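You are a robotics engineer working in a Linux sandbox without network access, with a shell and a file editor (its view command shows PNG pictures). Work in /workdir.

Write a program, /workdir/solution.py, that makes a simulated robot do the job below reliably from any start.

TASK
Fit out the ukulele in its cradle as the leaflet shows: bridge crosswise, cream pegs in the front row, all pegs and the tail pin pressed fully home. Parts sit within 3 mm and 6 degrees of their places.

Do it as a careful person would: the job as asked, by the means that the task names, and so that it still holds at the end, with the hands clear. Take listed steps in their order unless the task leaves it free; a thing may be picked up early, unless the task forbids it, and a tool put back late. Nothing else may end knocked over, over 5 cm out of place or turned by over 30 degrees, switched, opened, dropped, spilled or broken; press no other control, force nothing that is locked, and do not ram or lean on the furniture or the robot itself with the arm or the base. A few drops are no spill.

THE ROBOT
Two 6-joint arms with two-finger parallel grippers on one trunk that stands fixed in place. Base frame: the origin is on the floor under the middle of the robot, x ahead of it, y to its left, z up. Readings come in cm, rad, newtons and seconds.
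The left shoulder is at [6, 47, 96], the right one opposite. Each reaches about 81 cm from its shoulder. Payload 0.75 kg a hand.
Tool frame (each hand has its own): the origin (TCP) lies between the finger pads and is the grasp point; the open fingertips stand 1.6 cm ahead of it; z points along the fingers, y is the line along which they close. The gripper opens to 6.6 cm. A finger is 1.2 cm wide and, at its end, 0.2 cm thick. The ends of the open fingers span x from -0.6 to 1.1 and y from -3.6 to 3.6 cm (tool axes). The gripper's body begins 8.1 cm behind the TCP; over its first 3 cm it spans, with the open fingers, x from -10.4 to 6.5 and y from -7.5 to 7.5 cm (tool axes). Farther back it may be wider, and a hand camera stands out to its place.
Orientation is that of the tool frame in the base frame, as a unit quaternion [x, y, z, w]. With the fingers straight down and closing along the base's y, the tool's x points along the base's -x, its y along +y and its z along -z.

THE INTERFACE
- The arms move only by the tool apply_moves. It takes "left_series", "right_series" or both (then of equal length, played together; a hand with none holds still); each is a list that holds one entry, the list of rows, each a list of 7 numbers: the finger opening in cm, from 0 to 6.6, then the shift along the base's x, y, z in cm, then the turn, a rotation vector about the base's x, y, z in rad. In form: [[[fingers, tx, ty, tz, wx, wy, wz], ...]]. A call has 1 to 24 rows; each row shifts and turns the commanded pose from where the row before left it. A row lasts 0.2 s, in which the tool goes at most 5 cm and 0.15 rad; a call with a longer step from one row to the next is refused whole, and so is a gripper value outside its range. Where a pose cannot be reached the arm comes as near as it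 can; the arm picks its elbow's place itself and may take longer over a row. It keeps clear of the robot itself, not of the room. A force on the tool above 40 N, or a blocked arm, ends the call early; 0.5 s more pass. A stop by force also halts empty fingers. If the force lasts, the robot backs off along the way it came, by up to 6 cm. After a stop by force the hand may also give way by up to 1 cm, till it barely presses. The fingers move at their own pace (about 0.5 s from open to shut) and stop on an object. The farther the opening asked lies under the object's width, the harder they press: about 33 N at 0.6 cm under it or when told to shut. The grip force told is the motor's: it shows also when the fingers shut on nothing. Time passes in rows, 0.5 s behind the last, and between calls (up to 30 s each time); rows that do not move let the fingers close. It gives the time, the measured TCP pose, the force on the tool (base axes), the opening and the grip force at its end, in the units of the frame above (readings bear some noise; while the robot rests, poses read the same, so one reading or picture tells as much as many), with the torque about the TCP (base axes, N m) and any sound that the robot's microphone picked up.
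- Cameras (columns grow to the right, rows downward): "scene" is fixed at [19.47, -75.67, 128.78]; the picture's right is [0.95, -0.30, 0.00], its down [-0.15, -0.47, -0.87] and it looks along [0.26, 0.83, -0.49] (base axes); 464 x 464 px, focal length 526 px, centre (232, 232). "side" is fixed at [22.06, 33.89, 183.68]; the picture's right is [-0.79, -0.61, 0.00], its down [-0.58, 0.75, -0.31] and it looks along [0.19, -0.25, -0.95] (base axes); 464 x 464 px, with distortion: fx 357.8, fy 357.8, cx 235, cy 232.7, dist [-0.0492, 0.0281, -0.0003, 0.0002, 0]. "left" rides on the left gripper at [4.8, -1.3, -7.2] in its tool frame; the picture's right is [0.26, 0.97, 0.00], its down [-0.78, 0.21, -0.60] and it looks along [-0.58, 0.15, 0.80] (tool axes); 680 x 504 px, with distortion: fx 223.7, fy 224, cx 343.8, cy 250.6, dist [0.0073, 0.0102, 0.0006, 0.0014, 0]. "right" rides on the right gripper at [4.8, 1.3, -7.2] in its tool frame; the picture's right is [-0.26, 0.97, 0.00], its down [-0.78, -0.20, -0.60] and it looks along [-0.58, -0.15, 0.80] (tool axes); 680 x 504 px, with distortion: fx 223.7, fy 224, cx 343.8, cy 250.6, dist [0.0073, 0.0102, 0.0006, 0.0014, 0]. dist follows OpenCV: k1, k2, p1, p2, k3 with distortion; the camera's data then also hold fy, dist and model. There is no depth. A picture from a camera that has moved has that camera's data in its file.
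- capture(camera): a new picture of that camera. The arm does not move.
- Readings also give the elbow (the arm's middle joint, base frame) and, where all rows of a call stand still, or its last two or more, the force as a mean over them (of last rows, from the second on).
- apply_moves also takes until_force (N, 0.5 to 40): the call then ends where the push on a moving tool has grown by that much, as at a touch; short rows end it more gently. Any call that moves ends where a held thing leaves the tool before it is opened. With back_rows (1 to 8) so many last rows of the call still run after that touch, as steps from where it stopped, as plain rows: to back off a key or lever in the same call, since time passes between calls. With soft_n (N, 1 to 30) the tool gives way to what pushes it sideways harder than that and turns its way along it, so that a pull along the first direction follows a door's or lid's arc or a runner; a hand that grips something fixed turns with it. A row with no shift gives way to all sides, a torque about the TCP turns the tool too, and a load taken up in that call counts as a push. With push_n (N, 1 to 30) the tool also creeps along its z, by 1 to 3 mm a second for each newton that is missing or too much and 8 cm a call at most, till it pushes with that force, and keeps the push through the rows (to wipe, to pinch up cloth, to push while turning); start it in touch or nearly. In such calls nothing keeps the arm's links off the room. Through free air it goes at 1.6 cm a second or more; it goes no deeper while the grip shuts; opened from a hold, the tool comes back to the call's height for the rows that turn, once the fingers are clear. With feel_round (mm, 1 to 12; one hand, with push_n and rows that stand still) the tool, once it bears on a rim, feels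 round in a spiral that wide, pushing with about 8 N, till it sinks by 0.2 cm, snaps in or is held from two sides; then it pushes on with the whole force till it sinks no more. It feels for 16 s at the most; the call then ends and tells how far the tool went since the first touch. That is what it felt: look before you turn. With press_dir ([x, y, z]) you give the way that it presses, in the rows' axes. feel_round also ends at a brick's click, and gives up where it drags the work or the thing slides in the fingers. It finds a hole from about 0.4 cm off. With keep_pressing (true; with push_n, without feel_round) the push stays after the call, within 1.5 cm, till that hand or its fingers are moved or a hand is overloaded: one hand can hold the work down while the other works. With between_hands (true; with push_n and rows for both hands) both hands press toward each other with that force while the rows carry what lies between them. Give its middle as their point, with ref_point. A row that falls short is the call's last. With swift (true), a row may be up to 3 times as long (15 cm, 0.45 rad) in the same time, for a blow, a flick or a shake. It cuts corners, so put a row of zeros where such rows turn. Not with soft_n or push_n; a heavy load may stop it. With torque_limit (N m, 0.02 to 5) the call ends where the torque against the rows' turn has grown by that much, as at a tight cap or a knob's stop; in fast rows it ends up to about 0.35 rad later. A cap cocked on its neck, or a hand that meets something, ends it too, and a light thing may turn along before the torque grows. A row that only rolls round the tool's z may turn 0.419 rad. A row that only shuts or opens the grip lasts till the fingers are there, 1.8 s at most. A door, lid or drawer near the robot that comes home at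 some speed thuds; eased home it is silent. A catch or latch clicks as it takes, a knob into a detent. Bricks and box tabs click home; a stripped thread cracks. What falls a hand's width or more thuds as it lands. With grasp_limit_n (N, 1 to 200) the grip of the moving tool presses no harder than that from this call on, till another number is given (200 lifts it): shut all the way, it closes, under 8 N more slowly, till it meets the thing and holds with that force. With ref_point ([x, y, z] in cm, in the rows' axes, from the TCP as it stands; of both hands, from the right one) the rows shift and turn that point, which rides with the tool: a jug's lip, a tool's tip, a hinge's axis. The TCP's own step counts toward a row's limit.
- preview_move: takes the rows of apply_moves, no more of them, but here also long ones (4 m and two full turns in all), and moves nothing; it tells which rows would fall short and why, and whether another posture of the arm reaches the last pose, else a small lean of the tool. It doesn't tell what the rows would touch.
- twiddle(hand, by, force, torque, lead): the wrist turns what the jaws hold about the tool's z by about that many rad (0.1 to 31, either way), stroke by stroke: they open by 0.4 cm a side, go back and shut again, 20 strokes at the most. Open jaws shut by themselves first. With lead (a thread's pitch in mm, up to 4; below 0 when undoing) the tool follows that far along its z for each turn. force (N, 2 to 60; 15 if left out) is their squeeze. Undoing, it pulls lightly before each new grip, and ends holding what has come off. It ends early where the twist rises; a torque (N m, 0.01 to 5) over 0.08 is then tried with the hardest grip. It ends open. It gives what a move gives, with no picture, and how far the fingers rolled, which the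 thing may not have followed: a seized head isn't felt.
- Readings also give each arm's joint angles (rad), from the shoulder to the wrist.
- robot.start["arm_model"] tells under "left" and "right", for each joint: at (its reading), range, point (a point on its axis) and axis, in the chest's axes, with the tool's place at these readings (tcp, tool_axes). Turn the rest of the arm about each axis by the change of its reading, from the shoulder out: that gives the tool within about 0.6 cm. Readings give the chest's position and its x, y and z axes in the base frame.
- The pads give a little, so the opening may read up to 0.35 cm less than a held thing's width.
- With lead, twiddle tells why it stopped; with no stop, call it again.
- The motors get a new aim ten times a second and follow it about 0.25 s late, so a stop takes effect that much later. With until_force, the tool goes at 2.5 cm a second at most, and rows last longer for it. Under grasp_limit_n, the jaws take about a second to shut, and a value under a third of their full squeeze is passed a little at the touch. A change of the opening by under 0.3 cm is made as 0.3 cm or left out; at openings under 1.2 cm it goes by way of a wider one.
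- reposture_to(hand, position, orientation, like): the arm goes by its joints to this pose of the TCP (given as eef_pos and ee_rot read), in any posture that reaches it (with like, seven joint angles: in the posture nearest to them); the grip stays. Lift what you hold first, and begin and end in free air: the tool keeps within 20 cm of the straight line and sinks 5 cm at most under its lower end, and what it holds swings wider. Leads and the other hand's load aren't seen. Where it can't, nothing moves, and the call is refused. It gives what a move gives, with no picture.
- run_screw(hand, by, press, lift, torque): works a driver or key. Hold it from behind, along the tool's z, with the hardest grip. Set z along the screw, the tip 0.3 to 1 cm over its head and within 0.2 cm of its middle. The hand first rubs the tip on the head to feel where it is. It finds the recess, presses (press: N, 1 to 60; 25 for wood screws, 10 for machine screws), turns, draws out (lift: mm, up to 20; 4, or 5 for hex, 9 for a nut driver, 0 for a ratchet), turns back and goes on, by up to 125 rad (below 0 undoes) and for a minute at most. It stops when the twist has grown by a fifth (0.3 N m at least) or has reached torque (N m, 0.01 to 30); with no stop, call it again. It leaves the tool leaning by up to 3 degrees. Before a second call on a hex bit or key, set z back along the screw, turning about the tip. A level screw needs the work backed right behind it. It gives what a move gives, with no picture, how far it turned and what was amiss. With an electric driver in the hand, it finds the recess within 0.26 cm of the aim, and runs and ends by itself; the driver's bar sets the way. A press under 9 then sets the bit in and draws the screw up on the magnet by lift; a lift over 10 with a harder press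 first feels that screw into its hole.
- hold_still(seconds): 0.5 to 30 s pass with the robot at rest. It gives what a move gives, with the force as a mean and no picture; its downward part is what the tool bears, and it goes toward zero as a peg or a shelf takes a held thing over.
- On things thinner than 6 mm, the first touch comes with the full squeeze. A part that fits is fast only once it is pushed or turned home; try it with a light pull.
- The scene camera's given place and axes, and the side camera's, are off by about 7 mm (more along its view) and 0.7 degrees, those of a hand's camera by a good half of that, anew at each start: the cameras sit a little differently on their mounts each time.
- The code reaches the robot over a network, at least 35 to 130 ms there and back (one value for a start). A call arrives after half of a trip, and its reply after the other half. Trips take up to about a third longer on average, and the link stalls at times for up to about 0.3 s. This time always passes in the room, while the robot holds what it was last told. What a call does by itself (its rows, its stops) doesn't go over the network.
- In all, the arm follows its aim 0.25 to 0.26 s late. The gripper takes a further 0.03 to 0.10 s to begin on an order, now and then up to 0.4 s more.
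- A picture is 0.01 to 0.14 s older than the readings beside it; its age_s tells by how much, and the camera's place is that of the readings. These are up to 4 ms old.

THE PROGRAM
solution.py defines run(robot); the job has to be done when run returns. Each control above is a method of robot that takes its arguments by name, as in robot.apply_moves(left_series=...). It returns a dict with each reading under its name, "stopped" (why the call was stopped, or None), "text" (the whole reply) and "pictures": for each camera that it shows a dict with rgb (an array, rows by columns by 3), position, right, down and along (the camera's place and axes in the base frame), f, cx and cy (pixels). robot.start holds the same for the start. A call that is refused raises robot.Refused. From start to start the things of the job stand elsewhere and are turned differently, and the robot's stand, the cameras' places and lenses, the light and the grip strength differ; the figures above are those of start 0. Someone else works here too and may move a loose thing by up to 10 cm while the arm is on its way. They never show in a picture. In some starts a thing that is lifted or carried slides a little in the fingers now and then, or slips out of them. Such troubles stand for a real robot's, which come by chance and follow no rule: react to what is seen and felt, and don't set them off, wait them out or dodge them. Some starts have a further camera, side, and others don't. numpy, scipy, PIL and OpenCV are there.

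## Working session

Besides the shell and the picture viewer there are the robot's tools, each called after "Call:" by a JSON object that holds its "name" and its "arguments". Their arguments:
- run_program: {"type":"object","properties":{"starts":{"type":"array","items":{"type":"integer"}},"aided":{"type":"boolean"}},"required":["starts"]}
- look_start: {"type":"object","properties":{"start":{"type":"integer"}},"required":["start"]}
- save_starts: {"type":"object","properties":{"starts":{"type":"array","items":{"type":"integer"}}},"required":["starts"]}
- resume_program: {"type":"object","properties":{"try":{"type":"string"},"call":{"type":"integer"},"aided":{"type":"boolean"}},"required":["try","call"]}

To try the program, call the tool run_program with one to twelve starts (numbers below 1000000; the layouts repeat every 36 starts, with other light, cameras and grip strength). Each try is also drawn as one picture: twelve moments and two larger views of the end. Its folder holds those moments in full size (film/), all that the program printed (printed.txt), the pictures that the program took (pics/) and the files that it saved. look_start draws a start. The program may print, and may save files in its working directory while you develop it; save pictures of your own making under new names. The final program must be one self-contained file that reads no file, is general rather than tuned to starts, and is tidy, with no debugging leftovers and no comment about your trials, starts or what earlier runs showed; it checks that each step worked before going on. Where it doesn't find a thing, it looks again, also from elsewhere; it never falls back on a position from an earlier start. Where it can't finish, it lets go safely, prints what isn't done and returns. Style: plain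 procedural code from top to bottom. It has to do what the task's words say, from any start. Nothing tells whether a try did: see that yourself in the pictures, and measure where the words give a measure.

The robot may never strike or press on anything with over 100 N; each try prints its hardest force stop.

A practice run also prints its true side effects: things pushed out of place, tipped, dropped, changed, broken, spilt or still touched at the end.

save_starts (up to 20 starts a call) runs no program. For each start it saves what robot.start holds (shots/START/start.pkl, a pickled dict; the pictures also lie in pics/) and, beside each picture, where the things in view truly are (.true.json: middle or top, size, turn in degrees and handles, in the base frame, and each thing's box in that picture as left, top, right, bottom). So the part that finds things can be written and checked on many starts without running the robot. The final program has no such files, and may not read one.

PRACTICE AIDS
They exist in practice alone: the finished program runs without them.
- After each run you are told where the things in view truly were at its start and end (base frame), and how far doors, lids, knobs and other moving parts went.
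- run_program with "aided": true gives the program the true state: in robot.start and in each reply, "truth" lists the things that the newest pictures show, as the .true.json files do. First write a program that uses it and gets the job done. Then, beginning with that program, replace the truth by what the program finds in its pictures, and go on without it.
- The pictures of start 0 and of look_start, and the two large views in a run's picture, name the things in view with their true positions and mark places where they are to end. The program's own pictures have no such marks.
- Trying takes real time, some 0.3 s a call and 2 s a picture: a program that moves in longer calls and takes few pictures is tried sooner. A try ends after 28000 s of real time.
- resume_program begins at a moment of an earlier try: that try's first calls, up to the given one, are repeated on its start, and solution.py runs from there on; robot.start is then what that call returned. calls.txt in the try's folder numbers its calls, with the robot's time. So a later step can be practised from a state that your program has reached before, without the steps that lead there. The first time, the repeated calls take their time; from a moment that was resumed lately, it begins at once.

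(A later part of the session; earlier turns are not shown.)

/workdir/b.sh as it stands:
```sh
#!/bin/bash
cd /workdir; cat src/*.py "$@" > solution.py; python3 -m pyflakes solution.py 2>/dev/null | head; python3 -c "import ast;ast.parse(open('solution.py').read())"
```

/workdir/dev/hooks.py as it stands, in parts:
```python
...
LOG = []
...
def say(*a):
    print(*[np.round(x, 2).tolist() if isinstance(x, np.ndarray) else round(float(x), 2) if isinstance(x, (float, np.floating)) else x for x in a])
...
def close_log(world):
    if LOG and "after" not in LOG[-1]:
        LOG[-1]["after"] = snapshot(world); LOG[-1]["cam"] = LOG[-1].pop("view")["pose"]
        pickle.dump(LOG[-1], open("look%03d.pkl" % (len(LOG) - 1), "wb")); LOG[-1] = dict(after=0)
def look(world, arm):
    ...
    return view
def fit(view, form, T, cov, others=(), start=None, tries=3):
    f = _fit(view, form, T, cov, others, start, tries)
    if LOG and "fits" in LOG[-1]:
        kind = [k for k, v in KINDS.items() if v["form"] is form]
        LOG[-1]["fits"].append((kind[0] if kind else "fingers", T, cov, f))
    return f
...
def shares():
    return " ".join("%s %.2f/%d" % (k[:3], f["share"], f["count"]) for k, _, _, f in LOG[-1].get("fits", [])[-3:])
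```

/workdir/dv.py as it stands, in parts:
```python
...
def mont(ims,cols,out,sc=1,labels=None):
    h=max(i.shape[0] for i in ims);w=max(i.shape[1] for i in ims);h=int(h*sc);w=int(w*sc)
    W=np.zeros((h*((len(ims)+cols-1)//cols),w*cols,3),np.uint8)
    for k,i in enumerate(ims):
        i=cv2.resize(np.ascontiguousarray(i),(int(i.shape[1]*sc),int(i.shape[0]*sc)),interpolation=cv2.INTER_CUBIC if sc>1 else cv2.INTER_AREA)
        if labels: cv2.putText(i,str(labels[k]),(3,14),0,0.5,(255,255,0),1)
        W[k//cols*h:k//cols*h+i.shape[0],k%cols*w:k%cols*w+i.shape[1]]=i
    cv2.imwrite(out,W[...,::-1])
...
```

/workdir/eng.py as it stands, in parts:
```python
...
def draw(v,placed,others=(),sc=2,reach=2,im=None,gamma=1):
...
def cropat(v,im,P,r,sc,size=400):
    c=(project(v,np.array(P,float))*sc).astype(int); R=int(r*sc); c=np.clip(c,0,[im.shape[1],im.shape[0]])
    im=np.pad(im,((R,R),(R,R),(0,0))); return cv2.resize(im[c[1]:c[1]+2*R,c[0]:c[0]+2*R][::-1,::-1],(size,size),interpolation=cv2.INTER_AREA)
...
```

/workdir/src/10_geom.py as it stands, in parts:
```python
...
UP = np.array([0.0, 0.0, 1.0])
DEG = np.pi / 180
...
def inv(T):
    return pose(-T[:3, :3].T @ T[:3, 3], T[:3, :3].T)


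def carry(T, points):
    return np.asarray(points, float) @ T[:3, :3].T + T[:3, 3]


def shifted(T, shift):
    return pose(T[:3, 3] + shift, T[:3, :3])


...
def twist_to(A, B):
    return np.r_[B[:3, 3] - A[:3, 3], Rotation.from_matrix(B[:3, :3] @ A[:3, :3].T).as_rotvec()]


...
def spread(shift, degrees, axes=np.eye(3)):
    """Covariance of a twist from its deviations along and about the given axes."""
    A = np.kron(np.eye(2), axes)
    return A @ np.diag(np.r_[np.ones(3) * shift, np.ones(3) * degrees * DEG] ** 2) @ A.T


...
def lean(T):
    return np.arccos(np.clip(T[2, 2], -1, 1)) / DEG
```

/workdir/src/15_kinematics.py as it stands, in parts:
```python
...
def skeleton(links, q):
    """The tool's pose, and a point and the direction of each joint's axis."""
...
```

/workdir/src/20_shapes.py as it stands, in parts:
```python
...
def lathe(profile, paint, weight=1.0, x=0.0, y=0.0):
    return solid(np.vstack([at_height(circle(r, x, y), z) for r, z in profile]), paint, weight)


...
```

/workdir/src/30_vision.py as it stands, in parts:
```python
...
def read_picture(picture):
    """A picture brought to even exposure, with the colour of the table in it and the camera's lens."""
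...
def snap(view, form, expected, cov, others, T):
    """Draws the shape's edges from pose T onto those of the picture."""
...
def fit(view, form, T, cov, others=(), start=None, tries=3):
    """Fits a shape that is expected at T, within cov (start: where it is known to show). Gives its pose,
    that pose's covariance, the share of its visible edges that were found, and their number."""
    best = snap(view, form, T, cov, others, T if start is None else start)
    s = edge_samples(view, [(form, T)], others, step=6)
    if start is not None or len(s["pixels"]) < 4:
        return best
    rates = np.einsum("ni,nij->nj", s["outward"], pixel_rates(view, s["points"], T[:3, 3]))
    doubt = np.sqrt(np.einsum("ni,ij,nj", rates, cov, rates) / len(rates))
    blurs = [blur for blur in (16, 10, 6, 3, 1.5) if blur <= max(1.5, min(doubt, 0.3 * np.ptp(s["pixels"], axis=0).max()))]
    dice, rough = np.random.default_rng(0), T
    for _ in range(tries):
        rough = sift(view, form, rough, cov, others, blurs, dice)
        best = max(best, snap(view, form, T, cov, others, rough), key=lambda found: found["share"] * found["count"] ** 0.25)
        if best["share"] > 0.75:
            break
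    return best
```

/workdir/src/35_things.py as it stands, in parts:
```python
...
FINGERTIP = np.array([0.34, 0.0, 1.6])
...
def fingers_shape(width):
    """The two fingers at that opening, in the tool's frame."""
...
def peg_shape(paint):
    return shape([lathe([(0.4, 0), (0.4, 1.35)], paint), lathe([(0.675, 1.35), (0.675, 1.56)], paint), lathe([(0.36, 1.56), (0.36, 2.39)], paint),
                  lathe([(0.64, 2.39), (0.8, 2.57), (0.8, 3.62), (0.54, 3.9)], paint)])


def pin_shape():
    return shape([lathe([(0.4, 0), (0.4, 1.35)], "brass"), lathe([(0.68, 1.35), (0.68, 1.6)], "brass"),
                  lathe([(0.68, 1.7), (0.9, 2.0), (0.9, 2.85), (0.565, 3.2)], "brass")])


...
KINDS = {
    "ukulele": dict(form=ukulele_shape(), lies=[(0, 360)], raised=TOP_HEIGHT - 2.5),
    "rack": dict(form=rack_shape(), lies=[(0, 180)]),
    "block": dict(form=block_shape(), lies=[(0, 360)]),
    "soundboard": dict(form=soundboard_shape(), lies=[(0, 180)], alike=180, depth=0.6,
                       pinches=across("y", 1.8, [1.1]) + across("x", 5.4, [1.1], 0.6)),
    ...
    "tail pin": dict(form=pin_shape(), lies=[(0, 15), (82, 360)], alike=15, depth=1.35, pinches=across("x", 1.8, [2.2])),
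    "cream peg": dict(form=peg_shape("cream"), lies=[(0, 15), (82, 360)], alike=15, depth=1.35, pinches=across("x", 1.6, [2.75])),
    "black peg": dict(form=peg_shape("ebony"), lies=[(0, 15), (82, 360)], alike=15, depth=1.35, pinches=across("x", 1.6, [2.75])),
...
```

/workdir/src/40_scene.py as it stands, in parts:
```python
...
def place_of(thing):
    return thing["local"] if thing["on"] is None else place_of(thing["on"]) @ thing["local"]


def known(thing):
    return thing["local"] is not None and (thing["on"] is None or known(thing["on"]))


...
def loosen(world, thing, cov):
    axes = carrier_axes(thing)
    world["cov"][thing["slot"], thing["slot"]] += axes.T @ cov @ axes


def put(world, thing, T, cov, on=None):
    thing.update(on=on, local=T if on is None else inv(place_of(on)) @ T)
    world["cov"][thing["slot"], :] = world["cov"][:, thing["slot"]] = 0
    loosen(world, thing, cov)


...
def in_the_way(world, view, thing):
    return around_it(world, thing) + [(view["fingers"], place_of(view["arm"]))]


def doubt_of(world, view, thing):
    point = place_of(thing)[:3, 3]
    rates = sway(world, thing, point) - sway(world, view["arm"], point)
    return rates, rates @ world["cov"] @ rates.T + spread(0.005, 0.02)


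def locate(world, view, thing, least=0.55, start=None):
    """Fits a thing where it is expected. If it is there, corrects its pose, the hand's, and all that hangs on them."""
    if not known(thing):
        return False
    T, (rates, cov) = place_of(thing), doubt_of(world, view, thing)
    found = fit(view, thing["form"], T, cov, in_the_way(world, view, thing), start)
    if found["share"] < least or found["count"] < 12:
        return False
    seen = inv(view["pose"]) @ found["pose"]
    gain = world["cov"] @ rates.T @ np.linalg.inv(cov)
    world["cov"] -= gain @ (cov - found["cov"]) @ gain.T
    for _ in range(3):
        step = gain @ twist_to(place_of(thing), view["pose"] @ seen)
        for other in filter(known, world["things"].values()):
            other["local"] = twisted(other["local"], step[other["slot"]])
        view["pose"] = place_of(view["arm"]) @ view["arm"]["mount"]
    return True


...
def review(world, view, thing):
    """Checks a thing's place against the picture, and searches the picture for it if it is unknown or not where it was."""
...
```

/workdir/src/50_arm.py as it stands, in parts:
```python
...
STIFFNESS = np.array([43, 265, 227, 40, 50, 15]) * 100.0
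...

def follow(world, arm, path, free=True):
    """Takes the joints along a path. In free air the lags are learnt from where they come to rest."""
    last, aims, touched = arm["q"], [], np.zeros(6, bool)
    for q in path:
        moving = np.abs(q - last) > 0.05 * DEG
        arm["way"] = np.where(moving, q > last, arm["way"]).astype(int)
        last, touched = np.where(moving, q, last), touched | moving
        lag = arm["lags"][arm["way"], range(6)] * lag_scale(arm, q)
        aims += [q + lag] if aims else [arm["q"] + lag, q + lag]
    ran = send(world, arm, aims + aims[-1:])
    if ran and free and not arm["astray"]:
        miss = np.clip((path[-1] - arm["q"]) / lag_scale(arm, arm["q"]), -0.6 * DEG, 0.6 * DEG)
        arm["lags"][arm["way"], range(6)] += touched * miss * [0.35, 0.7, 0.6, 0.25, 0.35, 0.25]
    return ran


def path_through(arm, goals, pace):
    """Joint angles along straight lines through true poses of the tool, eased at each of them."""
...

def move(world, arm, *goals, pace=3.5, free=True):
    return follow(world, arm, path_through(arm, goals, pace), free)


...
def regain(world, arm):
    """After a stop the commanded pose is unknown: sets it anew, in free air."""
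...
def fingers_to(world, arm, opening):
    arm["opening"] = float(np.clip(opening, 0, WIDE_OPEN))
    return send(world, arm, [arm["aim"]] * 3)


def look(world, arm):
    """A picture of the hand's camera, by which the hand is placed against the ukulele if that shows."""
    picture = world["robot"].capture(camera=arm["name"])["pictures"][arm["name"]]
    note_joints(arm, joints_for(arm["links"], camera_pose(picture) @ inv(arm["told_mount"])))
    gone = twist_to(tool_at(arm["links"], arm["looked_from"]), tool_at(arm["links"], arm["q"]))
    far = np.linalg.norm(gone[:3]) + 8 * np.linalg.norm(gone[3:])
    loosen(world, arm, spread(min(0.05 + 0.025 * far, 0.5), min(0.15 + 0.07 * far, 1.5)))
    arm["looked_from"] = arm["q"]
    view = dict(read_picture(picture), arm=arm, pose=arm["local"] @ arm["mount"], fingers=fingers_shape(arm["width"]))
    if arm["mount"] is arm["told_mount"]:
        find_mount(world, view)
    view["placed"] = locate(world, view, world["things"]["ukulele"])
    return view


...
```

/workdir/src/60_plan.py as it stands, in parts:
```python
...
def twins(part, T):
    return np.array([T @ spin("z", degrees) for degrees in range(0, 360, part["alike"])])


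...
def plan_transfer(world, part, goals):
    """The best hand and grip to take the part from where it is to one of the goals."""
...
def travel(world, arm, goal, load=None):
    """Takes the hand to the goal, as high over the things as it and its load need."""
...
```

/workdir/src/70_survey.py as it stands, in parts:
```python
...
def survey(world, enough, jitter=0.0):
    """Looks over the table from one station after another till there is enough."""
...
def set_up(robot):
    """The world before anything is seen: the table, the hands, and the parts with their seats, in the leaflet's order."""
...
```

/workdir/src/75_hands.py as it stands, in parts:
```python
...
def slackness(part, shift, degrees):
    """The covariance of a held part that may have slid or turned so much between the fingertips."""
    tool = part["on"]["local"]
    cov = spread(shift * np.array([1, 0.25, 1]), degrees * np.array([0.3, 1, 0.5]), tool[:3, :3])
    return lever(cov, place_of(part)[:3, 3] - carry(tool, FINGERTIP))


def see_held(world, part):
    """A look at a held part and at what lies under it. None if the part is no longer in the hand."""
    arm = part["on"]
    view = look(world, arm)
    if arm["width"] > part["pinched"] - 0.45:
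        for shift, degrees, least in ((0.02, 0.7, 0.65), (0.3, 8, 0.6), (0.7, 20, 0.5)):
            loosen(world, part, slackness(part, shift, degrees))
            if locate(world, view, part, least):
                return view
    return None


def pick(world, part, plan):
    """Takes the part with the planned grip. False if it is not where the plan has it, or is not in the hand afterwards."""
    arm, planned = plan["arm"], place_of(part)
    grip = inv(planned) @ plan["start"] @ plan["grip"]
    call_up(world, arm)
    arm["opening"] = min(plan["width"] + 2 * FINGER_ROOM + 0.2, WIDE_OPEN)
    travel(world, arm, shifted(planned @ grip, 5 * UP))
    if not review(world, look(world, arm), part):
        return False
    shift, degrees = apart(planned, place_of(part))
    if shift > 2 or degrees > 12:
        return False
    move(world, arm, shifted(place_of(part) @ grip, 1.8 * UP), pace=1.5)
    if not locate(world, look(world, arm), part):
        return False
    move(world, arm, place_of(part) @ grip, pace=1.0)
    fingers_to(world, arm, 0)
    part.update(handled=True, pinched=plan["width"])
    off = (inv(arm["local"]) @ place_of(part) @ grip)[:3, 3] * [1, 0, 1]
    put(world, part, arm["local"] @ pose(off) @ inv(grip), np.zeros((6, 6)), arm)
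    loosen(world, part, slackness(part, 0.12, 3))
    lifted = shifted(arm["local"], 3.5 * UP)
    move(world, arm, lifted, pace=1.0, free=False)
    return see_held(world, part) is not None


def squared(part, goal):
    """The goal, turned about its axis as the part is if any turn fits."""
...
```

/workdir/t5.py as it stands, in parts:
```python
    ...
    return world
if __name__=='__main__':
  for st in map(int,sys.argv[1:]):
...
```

```bash
cd /workdir && head -c 1500 runs/011_start12/printed.txt; cat > lv.py <<'E'
"""lv.py RUN looks... [r=radius px] [c=thing to centre on] [raw] [full]"""
from eng import *
def load(run,k):
    d=pickle.load(open(glob.glob(f'/workdir/runs/{int(run):03d}_*/look{k:03d}.pkl')[0] if '_' not in str(run) else f'/workdir/runs/{run}/look{k:03d}.pkl','rb'))
    d['picture']['rgb']=cv2.imdecode(d['picture']['rgb'],1); v=read_picture(d['picture']); v['pose']=d['cam']; v['fingers']=fingers_shape(d['width']); return d,v
def kind(n): return n if n in KINDS else n[:-2]
def placed(d,key='after'): return [(KINDS[kind(n)]['form'],T) for n,T in d[key].items() if kind(n) in KINDS]
if __name__=='__main__':
    o=dict(a.split('=') for a in sys.argv[2:] if '=' in a); ims=[]; ks=[int(a) for a in sys.argv[2:] if a.isdigit()]
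    for k in ks:
        d,v=load(sys.argv[1],k); A=d['after'][d['hand']]; r=int(o.get('r',45)); sc=1 if 'full' in sys.argv else max(2,int(240/r))
        im=draw(v,[] if 'raw' in sys.argv else placed(d)+[(v['fingers'],A)],sc=sc,gamma=float(o.get('g',0.8)))
        P=d['after'][o['c'].replace('_',' ')][:3,3] if 'c' in o else carry(A,[0.6,0,3])
        ims.append(im[::-1,::-1] if 'full' in sys.argv else cropat(v,im,P,r,sc,int(o.get('s',380))))
    mont(ims,int(o.get('n',3 if 'full' in sys.argv else 5)),'/workdir/v/a.png',0.85 if 'full' in sys.argv else 1,ks)
E
python3 lv.py 11 6 8 11 12 13 17 19 20 21 25 26 27 29 32 33
```

```text
{'table': [50.0, 0.0, 74.1], 'left': [35.8, 46.4, 102.0], 'right': [44.0, -35.9, 98.1], 'ukulele': [55.9, 7.3, 77.9], 'rack': [40.0, -40.8, 74.1], 'block': [38.7, 25.1, 74.1], 'soundboard': [49.3, 39.6, 74.1], 'fretboard': [34.5, -9.1, 74.6], 'nut': [43.9, 16.5, 74.1], 'saddle': [38.7, 28.1, 74.6], 'tail pin': [40.0, -50.8, 74.5], 'medallion 1': [43.5, -11.6, 74.1], 'medallion 2': [33.2, 15.5, 74.1]}
black peg 1 peck True uku 0.69/360 bla 0.76/37
7 hover [0.13, -0.01, 1.52] tilt [0.73, 0.52] F [-31.0, -9.0, -1.0] w 1.45 in hand [0.91, -0.01, 4.22] uku 0.85/278 bla 0.68/38
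8 low [-0.13, 0.11, 0.36] tilt [-0.14, -0.04] F [32.0, 10.0, -3.0] w 1.45 in hand [0.92, -0.01, 4.23] uku 0.85/311 bla 0.69/34
9 low [-0.1, 0.17, 0.31] tilt [-0.48, -0.05] F [-5.0, -0.0, 1.0] w 1.45 in hand [0.93, -0.01, 4.23] uku 0.85/307 bla 0.70/35
10 low [-0.07, 0.13, 0.29] tilt [-0.62, 0.06] F [-11.0, -3.0, 1.0] w 1.45 in hand [0.94, -0.01, 4.24] uku 0.88/328 bla 0.67/33
11 down [-0.07, 0.04, -0.49] tilt [-1.16, -0.15] F [8.0, 3.0, 7.0] w 1.45 in hand [0.96, -0.02, 4.24] uku 0.84/288 bla 0.92/36
12 deep [-0.05, 0.05, -1.18] tilt [-1.95, -0.22] F [14.0, 4.0, 14.0] w 1.45 in hand [0.98, -0.01, 4.23] uku 0.83/289 bla 0.91/41
left [-0.05, 0.04, 0.13] uku 0.82/326 bla 0.86/43
black peg 2 feel True uku 0.77/184 bla 0.65/36
17 hover [-0.27, 0.04, 1.84] tilt [0.05, -0.08] F [-21.0, -5.0, 0.0] w 1.43 in hand [0.9, -0.04, 4.28] uku 0.86/271 bla 0.66/29
18 low [0.13, -0.03, 0.56] tilt [-0.38, 0.27] F [-17.0, -3.0,
```

View /workdir/v/a.png

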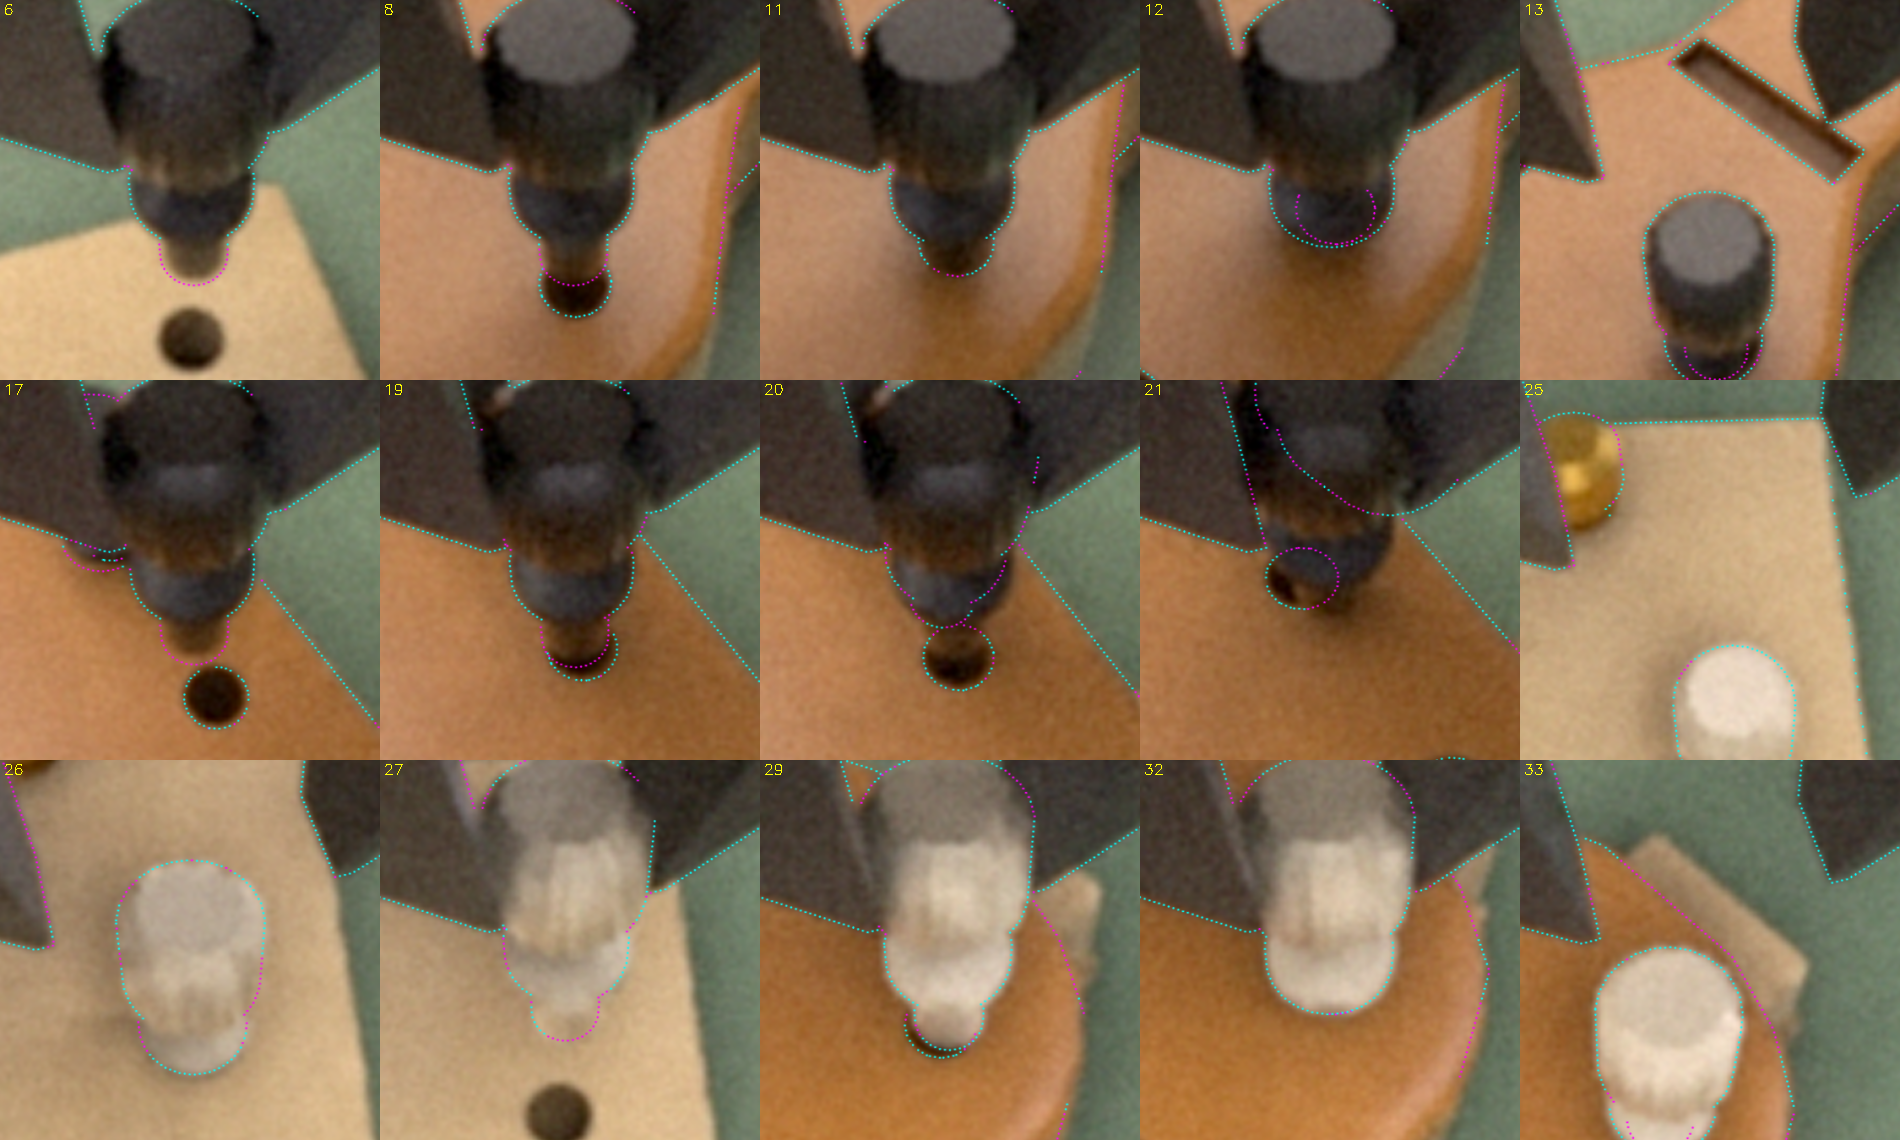

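```bash
cd /workdir && python3 - <<'E'
s=open('src/35_things.py').read()
s=s.replace('''lathe([(0.4, 0), (0.4, 1.35)], paint), lathe([(0.675''','''lathe([(0.3, 0), (0.4, 0.15), (0.4, 1.35)], paint, 0.2), lathe([(0.675''')
s=s.replace('''lathe([(0.4, 0), (0.4, 1.35)], "brass")''','''lathe([(0.3, 0), (0.4, 0.15), (0.4, 1.35)], "brass", 0.3)''')
s=s.replace('''    "cream peg": dict(form''','''    "cream peg": dict(form''')
open('src/35_things.py','w').write(s)
s=open('src/30_vision.py').read()
s=s.replace('''key=lambda found: found["share"] * found["count"] ** 0.25)''','''key=merit)''')
s=s.replace('''def fit(view''','''def merit(found):
    return found["share"] * found["count"] ** 0.5


def fit(view''')
s=s.replace('''        best = max(best, snap(view, form, T, cov, others, rough), key=merit)
''','''        found = snap(view, form, T, cov, others, rough)
        if merit(found) > 1.05 * merit(best):
            best = found
''')
open('src/30_vision.py','w').write(s)
s=open('src/40_scene.py').read()
a=s.index('def locate'); b=s.index('    seen = inv(view')
s=s[:a]+'''def sighting(world, view, thing, slack=0, start=None):
    return fit(view, thing["form"], place_of(thing), doubt_of(world, view, thing)[1] + slack, in_the_way(world, view, thing), start)


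def locate(world, view, thing, least=0.5, slack=None, start=None):
    """Fits a thing where it is expected, or within the slack if it fits much better there.
    If it is found, corrects its pose, the hand's, and all that hangs on them."""
    if not known(thing):
        return False
    found = sighting(world, view, thing, start=start)
    if slack is not None and found["share"] < 0.8:
        moved = sighting(world, view, thing, slack)
        if merit(moved) > 1.35 * merit(found) and moved["share"] > least:
            loosen(world, thing, slack)
            found = moved
    if found["share"] < least or found["count"] < 12:
        return False
    rates, cov = doubt_of(world, view, thing)
'''+s[b:]
open('src/40_scene.py','w').write(s)
s=open('src/50_arm.py').read()
s=s.replace('''def follow(world, arm, path, free=True):
    """Takes the joints along a path. In free air the lags are learnt from where they come to rest."""
    last, aims, touched = arm["q"], [], np.zeros(6, bool)
    for q in path:''','''def bearing_down(arm, newtons):
    """How far the aim has to lie beyond the joints for the fingertips to press straight down with that force."""
    T, points, axes = skeleton(arm["links"], arm["q"])
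    return np.cross(axes, carry(T, FINGERTIP) - points) @ (-newtons * UP) / STIFFNESS


def follow(world, arm, path, free=True, newtons=0):
    """Takes the joints along a path, ending with that push. In free air the lags are learnt from where they come to rest."""
    last, aims, touched = arm["q"], [], np.zeros(6, bool)
    for k, q in enumerate(path):''')
s=s.replace('''        aims += [q + lag] if aims else [arm["q"] + lag, q + lag]
''','''        aims += [] if aims else [arm["q"] + lag]
        aims.append(q + lag + bearing_down(arm, newtons * (k + 1) / len(path)))
''')
s=s.replace('''def move(world, arm, *goals, pace=3.5, free=True):
    return follow(world, arm, path_through(arm, goals, pace), free)''','''def move(world, arm, *goals, pace=3.5, free=True, newtons=0):
    return follow(world, arm, path_through(arm, goals, pace), free, newtons)''')
s=s.replace('''    view["placed"] = locate(world, view, world["things"]["ukulele"])''','''    view["placed"] = locate(world, view, world["things"]["ukulele"], least=0.55)''')
open('src/50_arm.py','w').write(s)
s=open('src/75_hands.py').read()
a=s.index('    if arm["width"] > part'); b=s.index('def pick')
s=s[:a]+'''    if part["host"] is not world["things"]["ukulele"]:
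        view["placed"] = locate(world, view, part["host"]) or view["placed"]
    loosen(world, part, slackness(part, 0.015, 0.4))
    if arm["width"] < part["pinched"] - 0.45:
        return None
    view["held"] = any(locate(world, view, part, 0.45, slackness(part, *slack)) for slack in ((0.3, 8), (0.7, 20)))
    return view


def see_standing(world, arm, part):
    """A look at a part that stands free or in its holder."""
    view = look(world, arm)
    if part["on"]["name"] in ("rack", "block"):
        return locate(world, view, part["on"]) | locate(world, view, part)
    return review(world, view, part)


'''+s[b:]
s=s.replace('''if not review(world, look(world, arm), part):''','''if not see_standing(world, arm, part):''').replace('''    if not locate(world, look(world, arm), part):
        return False
    move(world, arm, place_of''','''    if not see_standing(world, arm, part):
        return False
    move(world, arm, place_of''')
s=s.replace("slackness(part, 0.12, 3)","slackness(part, 0.1, 2)")
open('src/75_hands.py','w').write(s)
s=open('dev/hooks.py').read()
s+='''MOVES = []
_follow = follow
def follow(world, arm, path, free=True, newtons=0):
    rec = dict(hand=arm["name"], q0=arm["q"], aim0=arm["aim"], way0=arm["way"].copy(), path=np.array(path), lags=arm["lags"].copy(), free=free, newtons=newtons, look=len(LOG), astray=arm["astray"])
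    r = _follow(world, arm, path, free, newtons)
    MOVES.append(dict(rec, q=arm["q"], aim=arm["aim"], way=arm["way"].copy(), ran=r, force=arm["force"], links=arm["links"]))
    if not r: say("stopped", len(LOG), arm["force"])
    return r
def finish(world):
    close_log(world); pickle.dump(MOVES, open("moves.pkl", "wb"))
def state(tag, world, part, goal):
    arm = part["on"]; T = place_of(part); d = twist_to(goal, T)
    say(len(LOG) - 1, tag, d[:3], (d[3:] / DEG).round(1), "F", arm["force"].round(0).astype(int), "w", arm["width"], (inv(arm["local"]) @ T)[:3, 3], shares())
'''
open('dev/hooks.py','w').write(s)
E
cat > dev/x1.py <<'E'

def run(robot):
    world = set_up(robot); th = world["things"]
    for arm in world["arms"]: regain(world, arm)
    survey(world, lambda arm, k: k >= 4 or arm["name"] == "right" and k >= 3)
    say([n for n, t in th.items() if not known(t)])
    for name in ("soundboard", "fretboard", "nut", "saddle", "medallion 1", "medallion 2", "black peg 1", "cream peg 1"):
        part = th[name]
        if not known(part): continue
        seat = lambda: place_of(part["host"]) @ part["seat"]
        plan = plan_transfer(world, part, twins(part, shifted(seat(), 0.2 * UP))); arm = plan["arm"]
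        if plan["cost"] > 20: continue
        ok = pick(world, part, plan); say(name, arm["name"], plan["cost"], plan["width"], ok, shares())
        if not ok: continue
        twin = inv(shifted(seat(), 0.2 * UP)) @ plan["goal"]
        mouth = lambda: squared(part, shifted(seat() @ twin, part["depth"] * UP))
        travel(world, arm, shifted(plan["goal"], 3 * UP) @ inv(part["local"]), part)
        see_held(world, part); state("hover", world, part, mouth())
        move(world, arm, shifted(mouth(), 0.6 * UP) @ inv(part["local"]), pace=1.0)
        inside = False
        for _ in range(5):
            see_held(world, part); state("low", world, part, mouth())
            move(world, arm, shifted(mouth(), -0.4 * UP) @ inv(part["local"]), pace=0.4, free=False)
            see_held(world, part); state("down", world, part, mouth())
            if mouth()[2, 3] - place_of(part)[2, 3] > 0.2: inside = True; break
            move(world, arm, shifted(mouth(), 0.6 * UP) @ inv(part["local"]), pace=0.5, free=False)
        if inside:
            for newtons in (10, 18, 25, 32) if "peg" in name else (2,):
                miss = seat()[:3, 3] - place_of(part)[:3, 3]
                move(world, arm, shifted(arm["local"], (miss - 0.1) * UP), pace=0.3, free=False, newtons=newtons)
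                see_held(world, part); state("deep %d" % newtons, world, part, mouth())
        move(world, arm, shifted(arm["local"], 0.02 * UP), free=False)
        T = place_of(part)
        fingers_to(world, arm, plan["width"] + 0.6)
        put(world, part, T, spread(0.15, 3), part["host"])
        move(world, arm, shifted(arm["local"], 4 * UP), pace=1.0, free=False)
        locate(world, look(world, arm), part); say(len(LOG) - 1, "left", place_of(part)[:3, 3] - seat()[:3, 3], lean(place_of(part)), shares())
        part["done"] = True
    finish(world)
E
./b.sh dev/hooks.py dev/x1.py
```

```text
(no output)
```

Call:
{"name": "run_program", "arguments": {"starts": [15]}}

```text
start 15: the program ran to its end; ended at 414 s after 235 calls; force stops 0; side effects: none; picture: runs/012_start15/film.png
truly, at the start (base frame, cm): round soundboard middle [48.1, 33.4, 74.9], turned -132.0 degrees; cream bone saddle middle [34.0, 23.5, 75.4], turned -90.0 degrees; black string nut middle [32.1, 5.4, 74.9], turned 111.0 degrees; dark fretboard middle [37.9, -13.8, 74.9], turned -90.0 degrees; shell medallion middle [35.5, 0.0, 74.7], turned -25.0 degrees; shell medallion middle [55.7, 17.8, 74.7], turned -132.0 degrees; cream tuning peg middle [32.0, -35.5, 76.3], turned -90.0 degrees; cream tuning peg middle [32.0, -40.5, 76.3], turned -90.0 degrees; cream tuning peg middle [32.0, -45.5, 76.3], turned -90.0 degrees; cream tuning peg middle [32.0, -50.5, 76.3], turned -90.0 degrees; black tuning peg middle [37.5, -35.5, 76.3], turned -90.0 degrees; black tuning peg middle [37.5, -40.5, 76.3], turned -90.0 degrees; black tuning peg middle [37.5, -45.5, 76.3], turned -90.0 degrees; black tuning peg middle [37.5, -50.5, 76.3], turned -90.0 degrees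; brass tail pin middle [34.7, -55.5, 76.0], turned -90.0 degrees; ukulele body middle [51.0, -15.7, 76.9], turned -90.0 degrees
truly, at the end (base frame, cm): round soundboard middle [48.9, 21.5, 74.9], turned 177.0 degrees; cream bone saddle middle [38.3, 7.6, 74.2], turned 93.0 degrees; black string nut middle [50.9, -29.4, 78.1], turned -90.0 degrees; dark fretboard middle [51.0, -18.6, 78.2], turned -90.0 degrees; shell medallion middle [48.3, -6.1, 77.9], turned 29.0 degrees; shell medallion middle [55.9, 16.5, 74.7], turned -138.0 degrees; cream tuning peg middle [48.6, -33.1, 78.4], turned 148.0 degrees; cream tuning peg middle [32.0, -40.5, 76.3], turned -90.0 degrees; cream tuning peg middle [32.0, -45.5, 76.3], turned -90.0 degrees; cream tuning peg middle [32.0, -50.5, 76.3], turned -90.0 degrees; black tuning peg middle [53.3, -33.1, 78.4], turned -36.0 degrees; black tuning peg middle [37.5, -40.5, 76.3], turned -90.0 degrees; black tuning peg middle [37.5, -45.5, 76.3], turned -90.0 degrees; black tuning peg middle [37.5, -50.5, 76.3], turned -90.0 degrees; brass tail pin middle [34.7, -55.5, 76.0], turned -90.0 degrees; ukulele body middle [51.0, -15.8, 76.9], turned -90.0 degrees
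 F [11, 11, -7] w 2.65 [0.55, 0.01, 2.44] uku 0.89/293 med 0.50/68 med 0.50/70
62 down [-0.07, -0.14, -0.28] [-7.2, 4.3, 0.0] F [-6, -6, 6] w 2.65 [0.72, 0.01, 2.34] uku 0.90/291 med 0.39/46 med 0.71/89
63 deep 2 [-0.05, -0.11, -0.28] [-7.0, 4.2, 0.0] F [-10, -8, 9] w 2.65 [0.73, 0.01, 2.33] uku 0.87/286 med 0.66/85 med 0.67/86
64 left [-0.11, -0.18, 0.23] 1.28 uku 0.81/313 med 0.94/109
black peg 1 right 0.21 1.6 True uku 0.84/258 bla 0.88/28
68 hover [-0.25, 0.43, 2.02] [1.0, 0.5, -0.0] F [-17, -5, 1] w 1.46 [0.49, 0.0, 4.44] uku 0.91/387 bla 0.82/28
69 low [0.03, -0.23, 0.65] [-0.3, 0.2, 0.0] F [-1, 0, 4] w 1.46 [0.48, -0.0, 4.44] uku 0.84/345 bla 0.82/28
70 down [0.04, 0.25, -0.0] [0.1, 0.1, 0.0] F [4, 0, 12] w 1.46 [0.49, -0.01, 4.44] uku 0.85/378 bla 0.79/27 bla 0.75/26
71 low [-0.27, -0.29, 0.43] [-0.8, 1.1, 0.0] F [11, 4, -6] w 1.46 [0.5, -0.01, 4.43] uku 0.87/372 bla 0.79/27 bla 0.85/28
72 down [0.03, 0.04, -0.27] [0.2, 0.3, 0.0] F [7, 0, 7] w 1.46 [0.51, -0.01, 4.43] uku 0.84/367 bla 0.85/29
73 deep 10 [-0.03, -0.01, -1.39] [-0.2, 0.0, 0.0] F [-2, 1, 13] w 1.46 [0.47, -0.02, 4.43] uku 0.83/395 bla 0.89/33
74 deep 18 [-0.02, -0.03, -1.4] [-0.2, -0.1, 0.0] F [8, 4, 18] w 1.46 [0.44, -0.01, 4.43] uku 0.84/391 bla 0.82/31
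75 deep 25 [0.04, -0.0, -1.44] [1.2, -1.2, -0.0] F [18, 9, 20] w 1.46 [0.13, 0.06, 4.23] uku 0.90/401 bla 0.38/13 bla 0.88/28
stopped 76 [1.3, 1.4, 3.5]
76 deep 32 [-1.23, 0.05, -2.61] [0.8, 1.0, 0.0] F [1, 1, 4] w 0.0 [0.13, 0.06, 4.23] uku 0.88/406
77 left [-1.22, -0.02, -1.22] 1.24 uku 0.86/338 bla 0.18/7
cream peg 1 right 0.34 1.6 True uku 0.84/139 cre 0.82/35
81 hover [-0.49, -0.41, 1.22] [-0.1, 0.2, 0.0] F [-11, -5, 2] w 1.44 [0.94, 0.0, 4.38] uku 0.91/244 cre 0.85/41
82 low [-0.24, -0.14, 0.52] [-0.4, 0.3, 0.0] F [-13, -6, 2] w 1.44 [0.94, 0.01, 4.38] uku 0.89/241 cre 0.88/43
83 down [-0.03, 0.03, -0.31] [-0.0, 0.0, 0.0] F [0, 0, 8] w 1.44 [0.94, 0.01, 4.38] uku 0.82/229 cre 0.89/35
84 deep 10 [-0.02, 0.01, -1.33] [-0.1, -0.3, -0.0] F [6, 4, 18] w 1.44 [0.94, 0.0, 4.38] uku 0.76/214 cre 0.84/37
85 deep 18 [0.21, -0.08, -1.3] [-1.6, -4.3, -0.0] F [4, 4, 25] w 1.44 [0.75, -0.01, 4.35] uku 0.76/221 cre 0.61/27 cre 0.81/35
86 deep 25 [0.22, -0.08, -1.37] [-1.7, -4.6, -0.0] F [10, 4, 27] w 1.44 [0.72, -0.02, 4.35] uku 0.76/205 cre 0.72/31 cre 0.85/39
87 deep 32 [0.21, -0.09, -1.31] [-1.5, -5.0, -0.0] F [10, 3, 27] w 1.44 [0.62, 0.0, 4.15] uku 0.75/190 cre 0.29/8 cre 0.85/34
88 left [0.14, -0.06, 0.02] 4.31 uku 0.90/227 cre 0.98/43
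```

```bash
cd /workdir && head -n 60 runs/012_start15/printed.txt | cut -c1-170
```

```text
[]
soundboard left 1.4 5.4 True uku 0.00/0 sou 0.76/328 sou 0.81/343
stopped 10 [3.2, -3.8, 1.2]
10 hover [-2.17, 16.06, 5.26] [19.4, 12.2, 77.4] F [3, -4, 1] w 0.0 [0.9, 0.0, 2.5] uku 0.94/614
11 low [0.97, 0.17, 2.54] [-0.0, 1.5, 0.6] F [-25, 18, 2] w 0.0 [0.9, 0.0, 2.5] uku 0.91/534
12 down [0.69, -0.11, 0.78] [-1.1, 0.3, 0.3] F [25, -18, -5] w 0.0 [0.9, 0.0, 2.5] uku 0.88/694
13 low [0.61, -0.06, 1.67] [-1.2, 0.1, 0.2] F [25, -19, -6] w 0.0 [0.9, 0.0, 2.5] uku 0.91/601
14 down [0.54, 0.01, 0.42] [-0.9, 0.3, 0.2] F [-2, 3, 4] w 0.0 [0.9, 0.0, 2.5] uku 0.89/789
15 low [0.58, -0.17, 1.66] [-1.0, 0.2, 0.3] F [27, -18, -6] w 0.0 [0.9, 0.0, 2.5] uku 0.91/599
16 down [0.51, 0.0, 0.65] [-1.0, 0.1, 0.2] F [4, -2, 6] w 0.0 [0.9, 0.0, 2.5] uku 0.90/762
17 low [0.62, -0.14, 1.56] [-1.1, 0.2, 0.0] F [26, -19, -5] w 0.0 [0.9, 0.0, 2.5] uku 0.90/594
18 down [0.45, 0.0, 0.43] [-0.9, 0.3, 0.1] F [8, -5, 4] w 0.0 [0.9, 0.0, 2.5] uku 0.90/804
19 low [0.43, -0.01, 1.67] [-1.0, 0.1, 0.1] F [26, -19, -4] w 0.0 [0.9, 0.0, 2.5] uku 0.91/615
20 down [0.51, 0.05, 0.45] [-0.9, 0.3, 0.1] F [7, -4, 4] w 0.0 [0.9, 0.0, 2.5] uku 0.89/796
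21 left [0.49, 0.11, 2.73] 1.7 uku 0.75/375 sou 0.09/30
fretboard right 0.91 4.2 True uku 0.48/179 fre 0.88/312
25 hover [0.47, 0.08, 2.62] [-0.1, -0.8, -0.1] F [-18, -10, 0] w 4.1 [-1.6, -0.0, 1.85] uku 0.48/95 fre 0.85/302
26 low [0.2, -0.01, 0.74] [0.1, -0.4, -0.1] F [3, 3, 4] w 4.1 [-1.6, -0.0, 1.85] uku 0.38/106 fre 0.80/286
27 down [0.21, 0.01, 0.13] [-0.6, -0.4, -0.1] F [-17, -11, 9] w 4.1 [-1.6, -0.0, 1.87] uku 0.40/126 fre 0.84/298
28 low [-0.09, -0.13, 0.14] [-0.7, 0.5, 0.1] F [19, 13, -3] w 4.1 [-1.6, -0.0, 1.87] uku 0.38/128 fre 0.90/317
29 down [0.09, 0.08, -0.05] [-0.6, -0.0, -0.0] F [-2, -1, 10] w 4.1 [-1.6, -0.0, 1.88] uku 0.37/120 fre 0.85/301
30 low [-0.09, 0.0, -0.29] [-0.5, 0.7, -0.1] F [10, 7, -10] w 4.1 [-1.61, -0.01, 1.88] uku 0.35/127 fre 0.90/320
31 down [0.08, 0.13, -0.37] [-0.2, 0.2, -0.1] F [13, 8, -1] w 4.1 [-1.61, -0.0, 1.88] uku 0.34/123 fre 0.88/310
32 deep 2 [0.06, 0.09, -0.79] [-0.6, 0.5, -0.0] F [-20, -11, 11] w 4.1 [-1.6, -0.0, 1.88] uku 0.30/126 fre 0.82/288
33 left [-0.0, -0.01, 0.08] 0.58 uku 0.53/172 fre 0.85/276
nut right 2.45 3.6 True uku 0.36/77 nut 1.00/75
37 hover [0.19, 0.27, 2.52] [1.9, -1.5, -1.2] F [-5, -1, 2] w 3.49 [0.67, 0.0, 2.91] uku 0.92/137 nut 0.86/66
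38 low [0.04, 0.09, 0.74] [0.6, -0.1, 0.3] F [-17, -9, 2] w 3.49 [0.68, 0.0, 2.93] uku 0.97/132 nut 0.89/40
39 down [0.11, 0.06, 0.02] [0.7, -0.9, 0.3] F [11, 6, 15] w 3.49 [0.67, -0.0, 2.92] uku 0.97/135 nut 0.95/36
40 low [-0.04, 0.03, 0.5] [0.3, 0.1, -0.1] F [-14, -8, 3] w 3.49 [0.66, -0.0, 2.91] uku 0.96/124 nut 0.88/36
41 down [-0.01, -0.11, -0.52] [0.5, -0.4, 0.2] F [2, 1, 9] w 3.49 [0.65, -0.01, 2.9] uku 0.97/133 nut 1.00/33
42 deep 2 [-0.0, -0.09, -0.58] [0.9, -1.0, 0.5] F [10, 6, 15] w 3.49 [0.61, -0.01, 2.87] uku 0.97/137 nut 1.00/32
43 left [-0.01, -0.02, -0.01] 1.01 uku 0.95/134 nut 0.97/39
saddle left 1.32 0.4 True sou 0.00/0 sad 0.52/28 sad 0.67/37
47 hover [-4.57, 3.59, 1.64] [-5.9, -5.7, -1.1] F [8, -4, -2] w 0.34 [0.94, -0.01, 2.63] sou 0.15/52 sad 0.35/19 sad 0.75/45
48 low [-7.48, 6.31, -2.94] [2.5, 1.7, 0.3] F [14, -12, -3] w 0.34 [0.94, -0.02, 2.61] sou 0.16/7 sad 0.59/34 sad 0.64/35
49 down [-7.7, 6.48, -3.74] [2.0, 3.0, -0.5] F [16, -14, -2] w 0.34 [0.95, -0.02, 2.61] sou 0.00/0 sad 0.75/45 sad 0.74/46
50 deep 2 [-8.02, 6.92, -2.09] [3.0, 3.7, -0.2] F [-3, 3, 2] w 0.34 [0.96, -0.02, 2.61] sou 0.05/1 sad 0.67/40 sad 0.69/43
51 left [-8.43, 7.27, -2.25] 5.63 uku 0.92/379 sad 0.49/41
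medallion 1 left 8.24 2.8 False uku 0.49/268
medallion 2 right 0.01 2.8 True med 0.15/35 med 0.15/34 med 0.15/35
58 hover [0.25, 0.46, 3.38] [0.8, -0.5, -0.0] F [-15, -12, 1] w 2.65 [0.55, 0.01, 2.45] uku 0.82/284 med 0.64/90 med 0.65/90
59 low [0.38, -0.19, 0.77] [-0.8, -1.0, -0.0] F [5, 5, 5] w 2.65 [0.55, 0.01, 2.45] uku 0.85/262 med 0.63/86 med 0.63/87
60 down [0.11, 0.01, 0.02] [-0.1, -0.2, -0.0] F [3, 3, 12] w 2.65 [0.55, 0.01, 2.44] uku 0.88/279 med 0.64/87 med 0.66/90
61 low [-0.33, -0.39, 0.09] [-1.2, 1.1, 0.0] F [11, 11, -7] w 2.65 [0.55, 0.01, 2.44] uku 0.89/293 med 0.50/68 med 0.50/70
62 down [-0.07, -0.14, -0.28] [-7.2, 4.3, 0.0] F [-6, -6, 6] w 2.65 [0.72, 0.01, 2.34] uku 0.90/291 med 0.39/46 med 0.71/89
63 deep 2 [-0.05, -0.11, -0.28] [-7.0, 4.2, 0.0] F [-10, -8, 9] w 2.65 [0.73, 0.01, 2.33] uku 0.87/286 med 0.66/85 med 0.67/86
64 left [-0.11, -0.18, 0.23] 1.28 uku 0.81/313 med 0.94/109
black peg 1 right 0.21 1.6 True uku 0.84/258 bla 0.88/28
68 hover [-0.25, 0.43, 2.02] [1.0, 0.5, -0.0] F [-17, -5, 1] w 1.46 [0.49, 0.0, 4.44] uku 0.91/387 bla 0.82/28
69 low [0.03, -0.23, 0.65] [-0.3, 0.2, 0.0] F [-1, 0, 4] w 1.46 [0.48, -0.0, 4.44] uku 0.84/345 bla 0.82/28
70 down [0.04, 0.25, -0.0] [0.1, 0.1, 0.0] F [4, 0, 12] w 1.46 [0.49, -0.01, 4.44] uku 0.85/378 bla 0.79/27 bla 0.75/26
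71 low [-0.27, -0.29, 0.43] [-0.8, 1.1, 0.0] F [11, 4, -6] w 1.46 [0.5, -0.01, 4.43] uku 0.87/372 bla 0.79/27 bla 0.85/28
72 down [0.03, 0.04, -0.27] [0.2, 0.3, 0.0] F [7, 0, 7] w 1.46 [0.51, -0.01, 4.43] uku 0.84/367 bla 0.85/29
73 deep 10 [-0.03, -0.01, -1.39] [-0.2, 0.0, 0.0] F [-2, 1, 13] w 1.46 [0.47, -0.02, 4.43] uku 0.83/395 bla 0.89/33
74 deep 18 [-0.02, -0.03, -1.4] [-0.2, -0.1, 0.0] F [8, 4, 18] w 1.46 [0.44, -0.01, 4.43] uku 0.84/391 bla 0.82/31
75 deep 25 [0.04, -0.0, -1.44] [1.2, -1.2, -0.0] F [18, 9, 20] w 1.46 [0.13, 0.06, 4.23] uku 0.90/401 bla 0.38/13 bla 0.88/28
stopped 76 [1.3, 1.4, 3.5]
76 deep 32 [-1.23, 0.05, -2.61] [0.8, 1.0, 0.0] F [1, 1, 4] w 0.0 [0.13, 0.06, 4.23] uku 0.88/406
77 left [-1.22, -0.02, -1.22] 1.24 uku 0.86/338 bla 0.18/7
```

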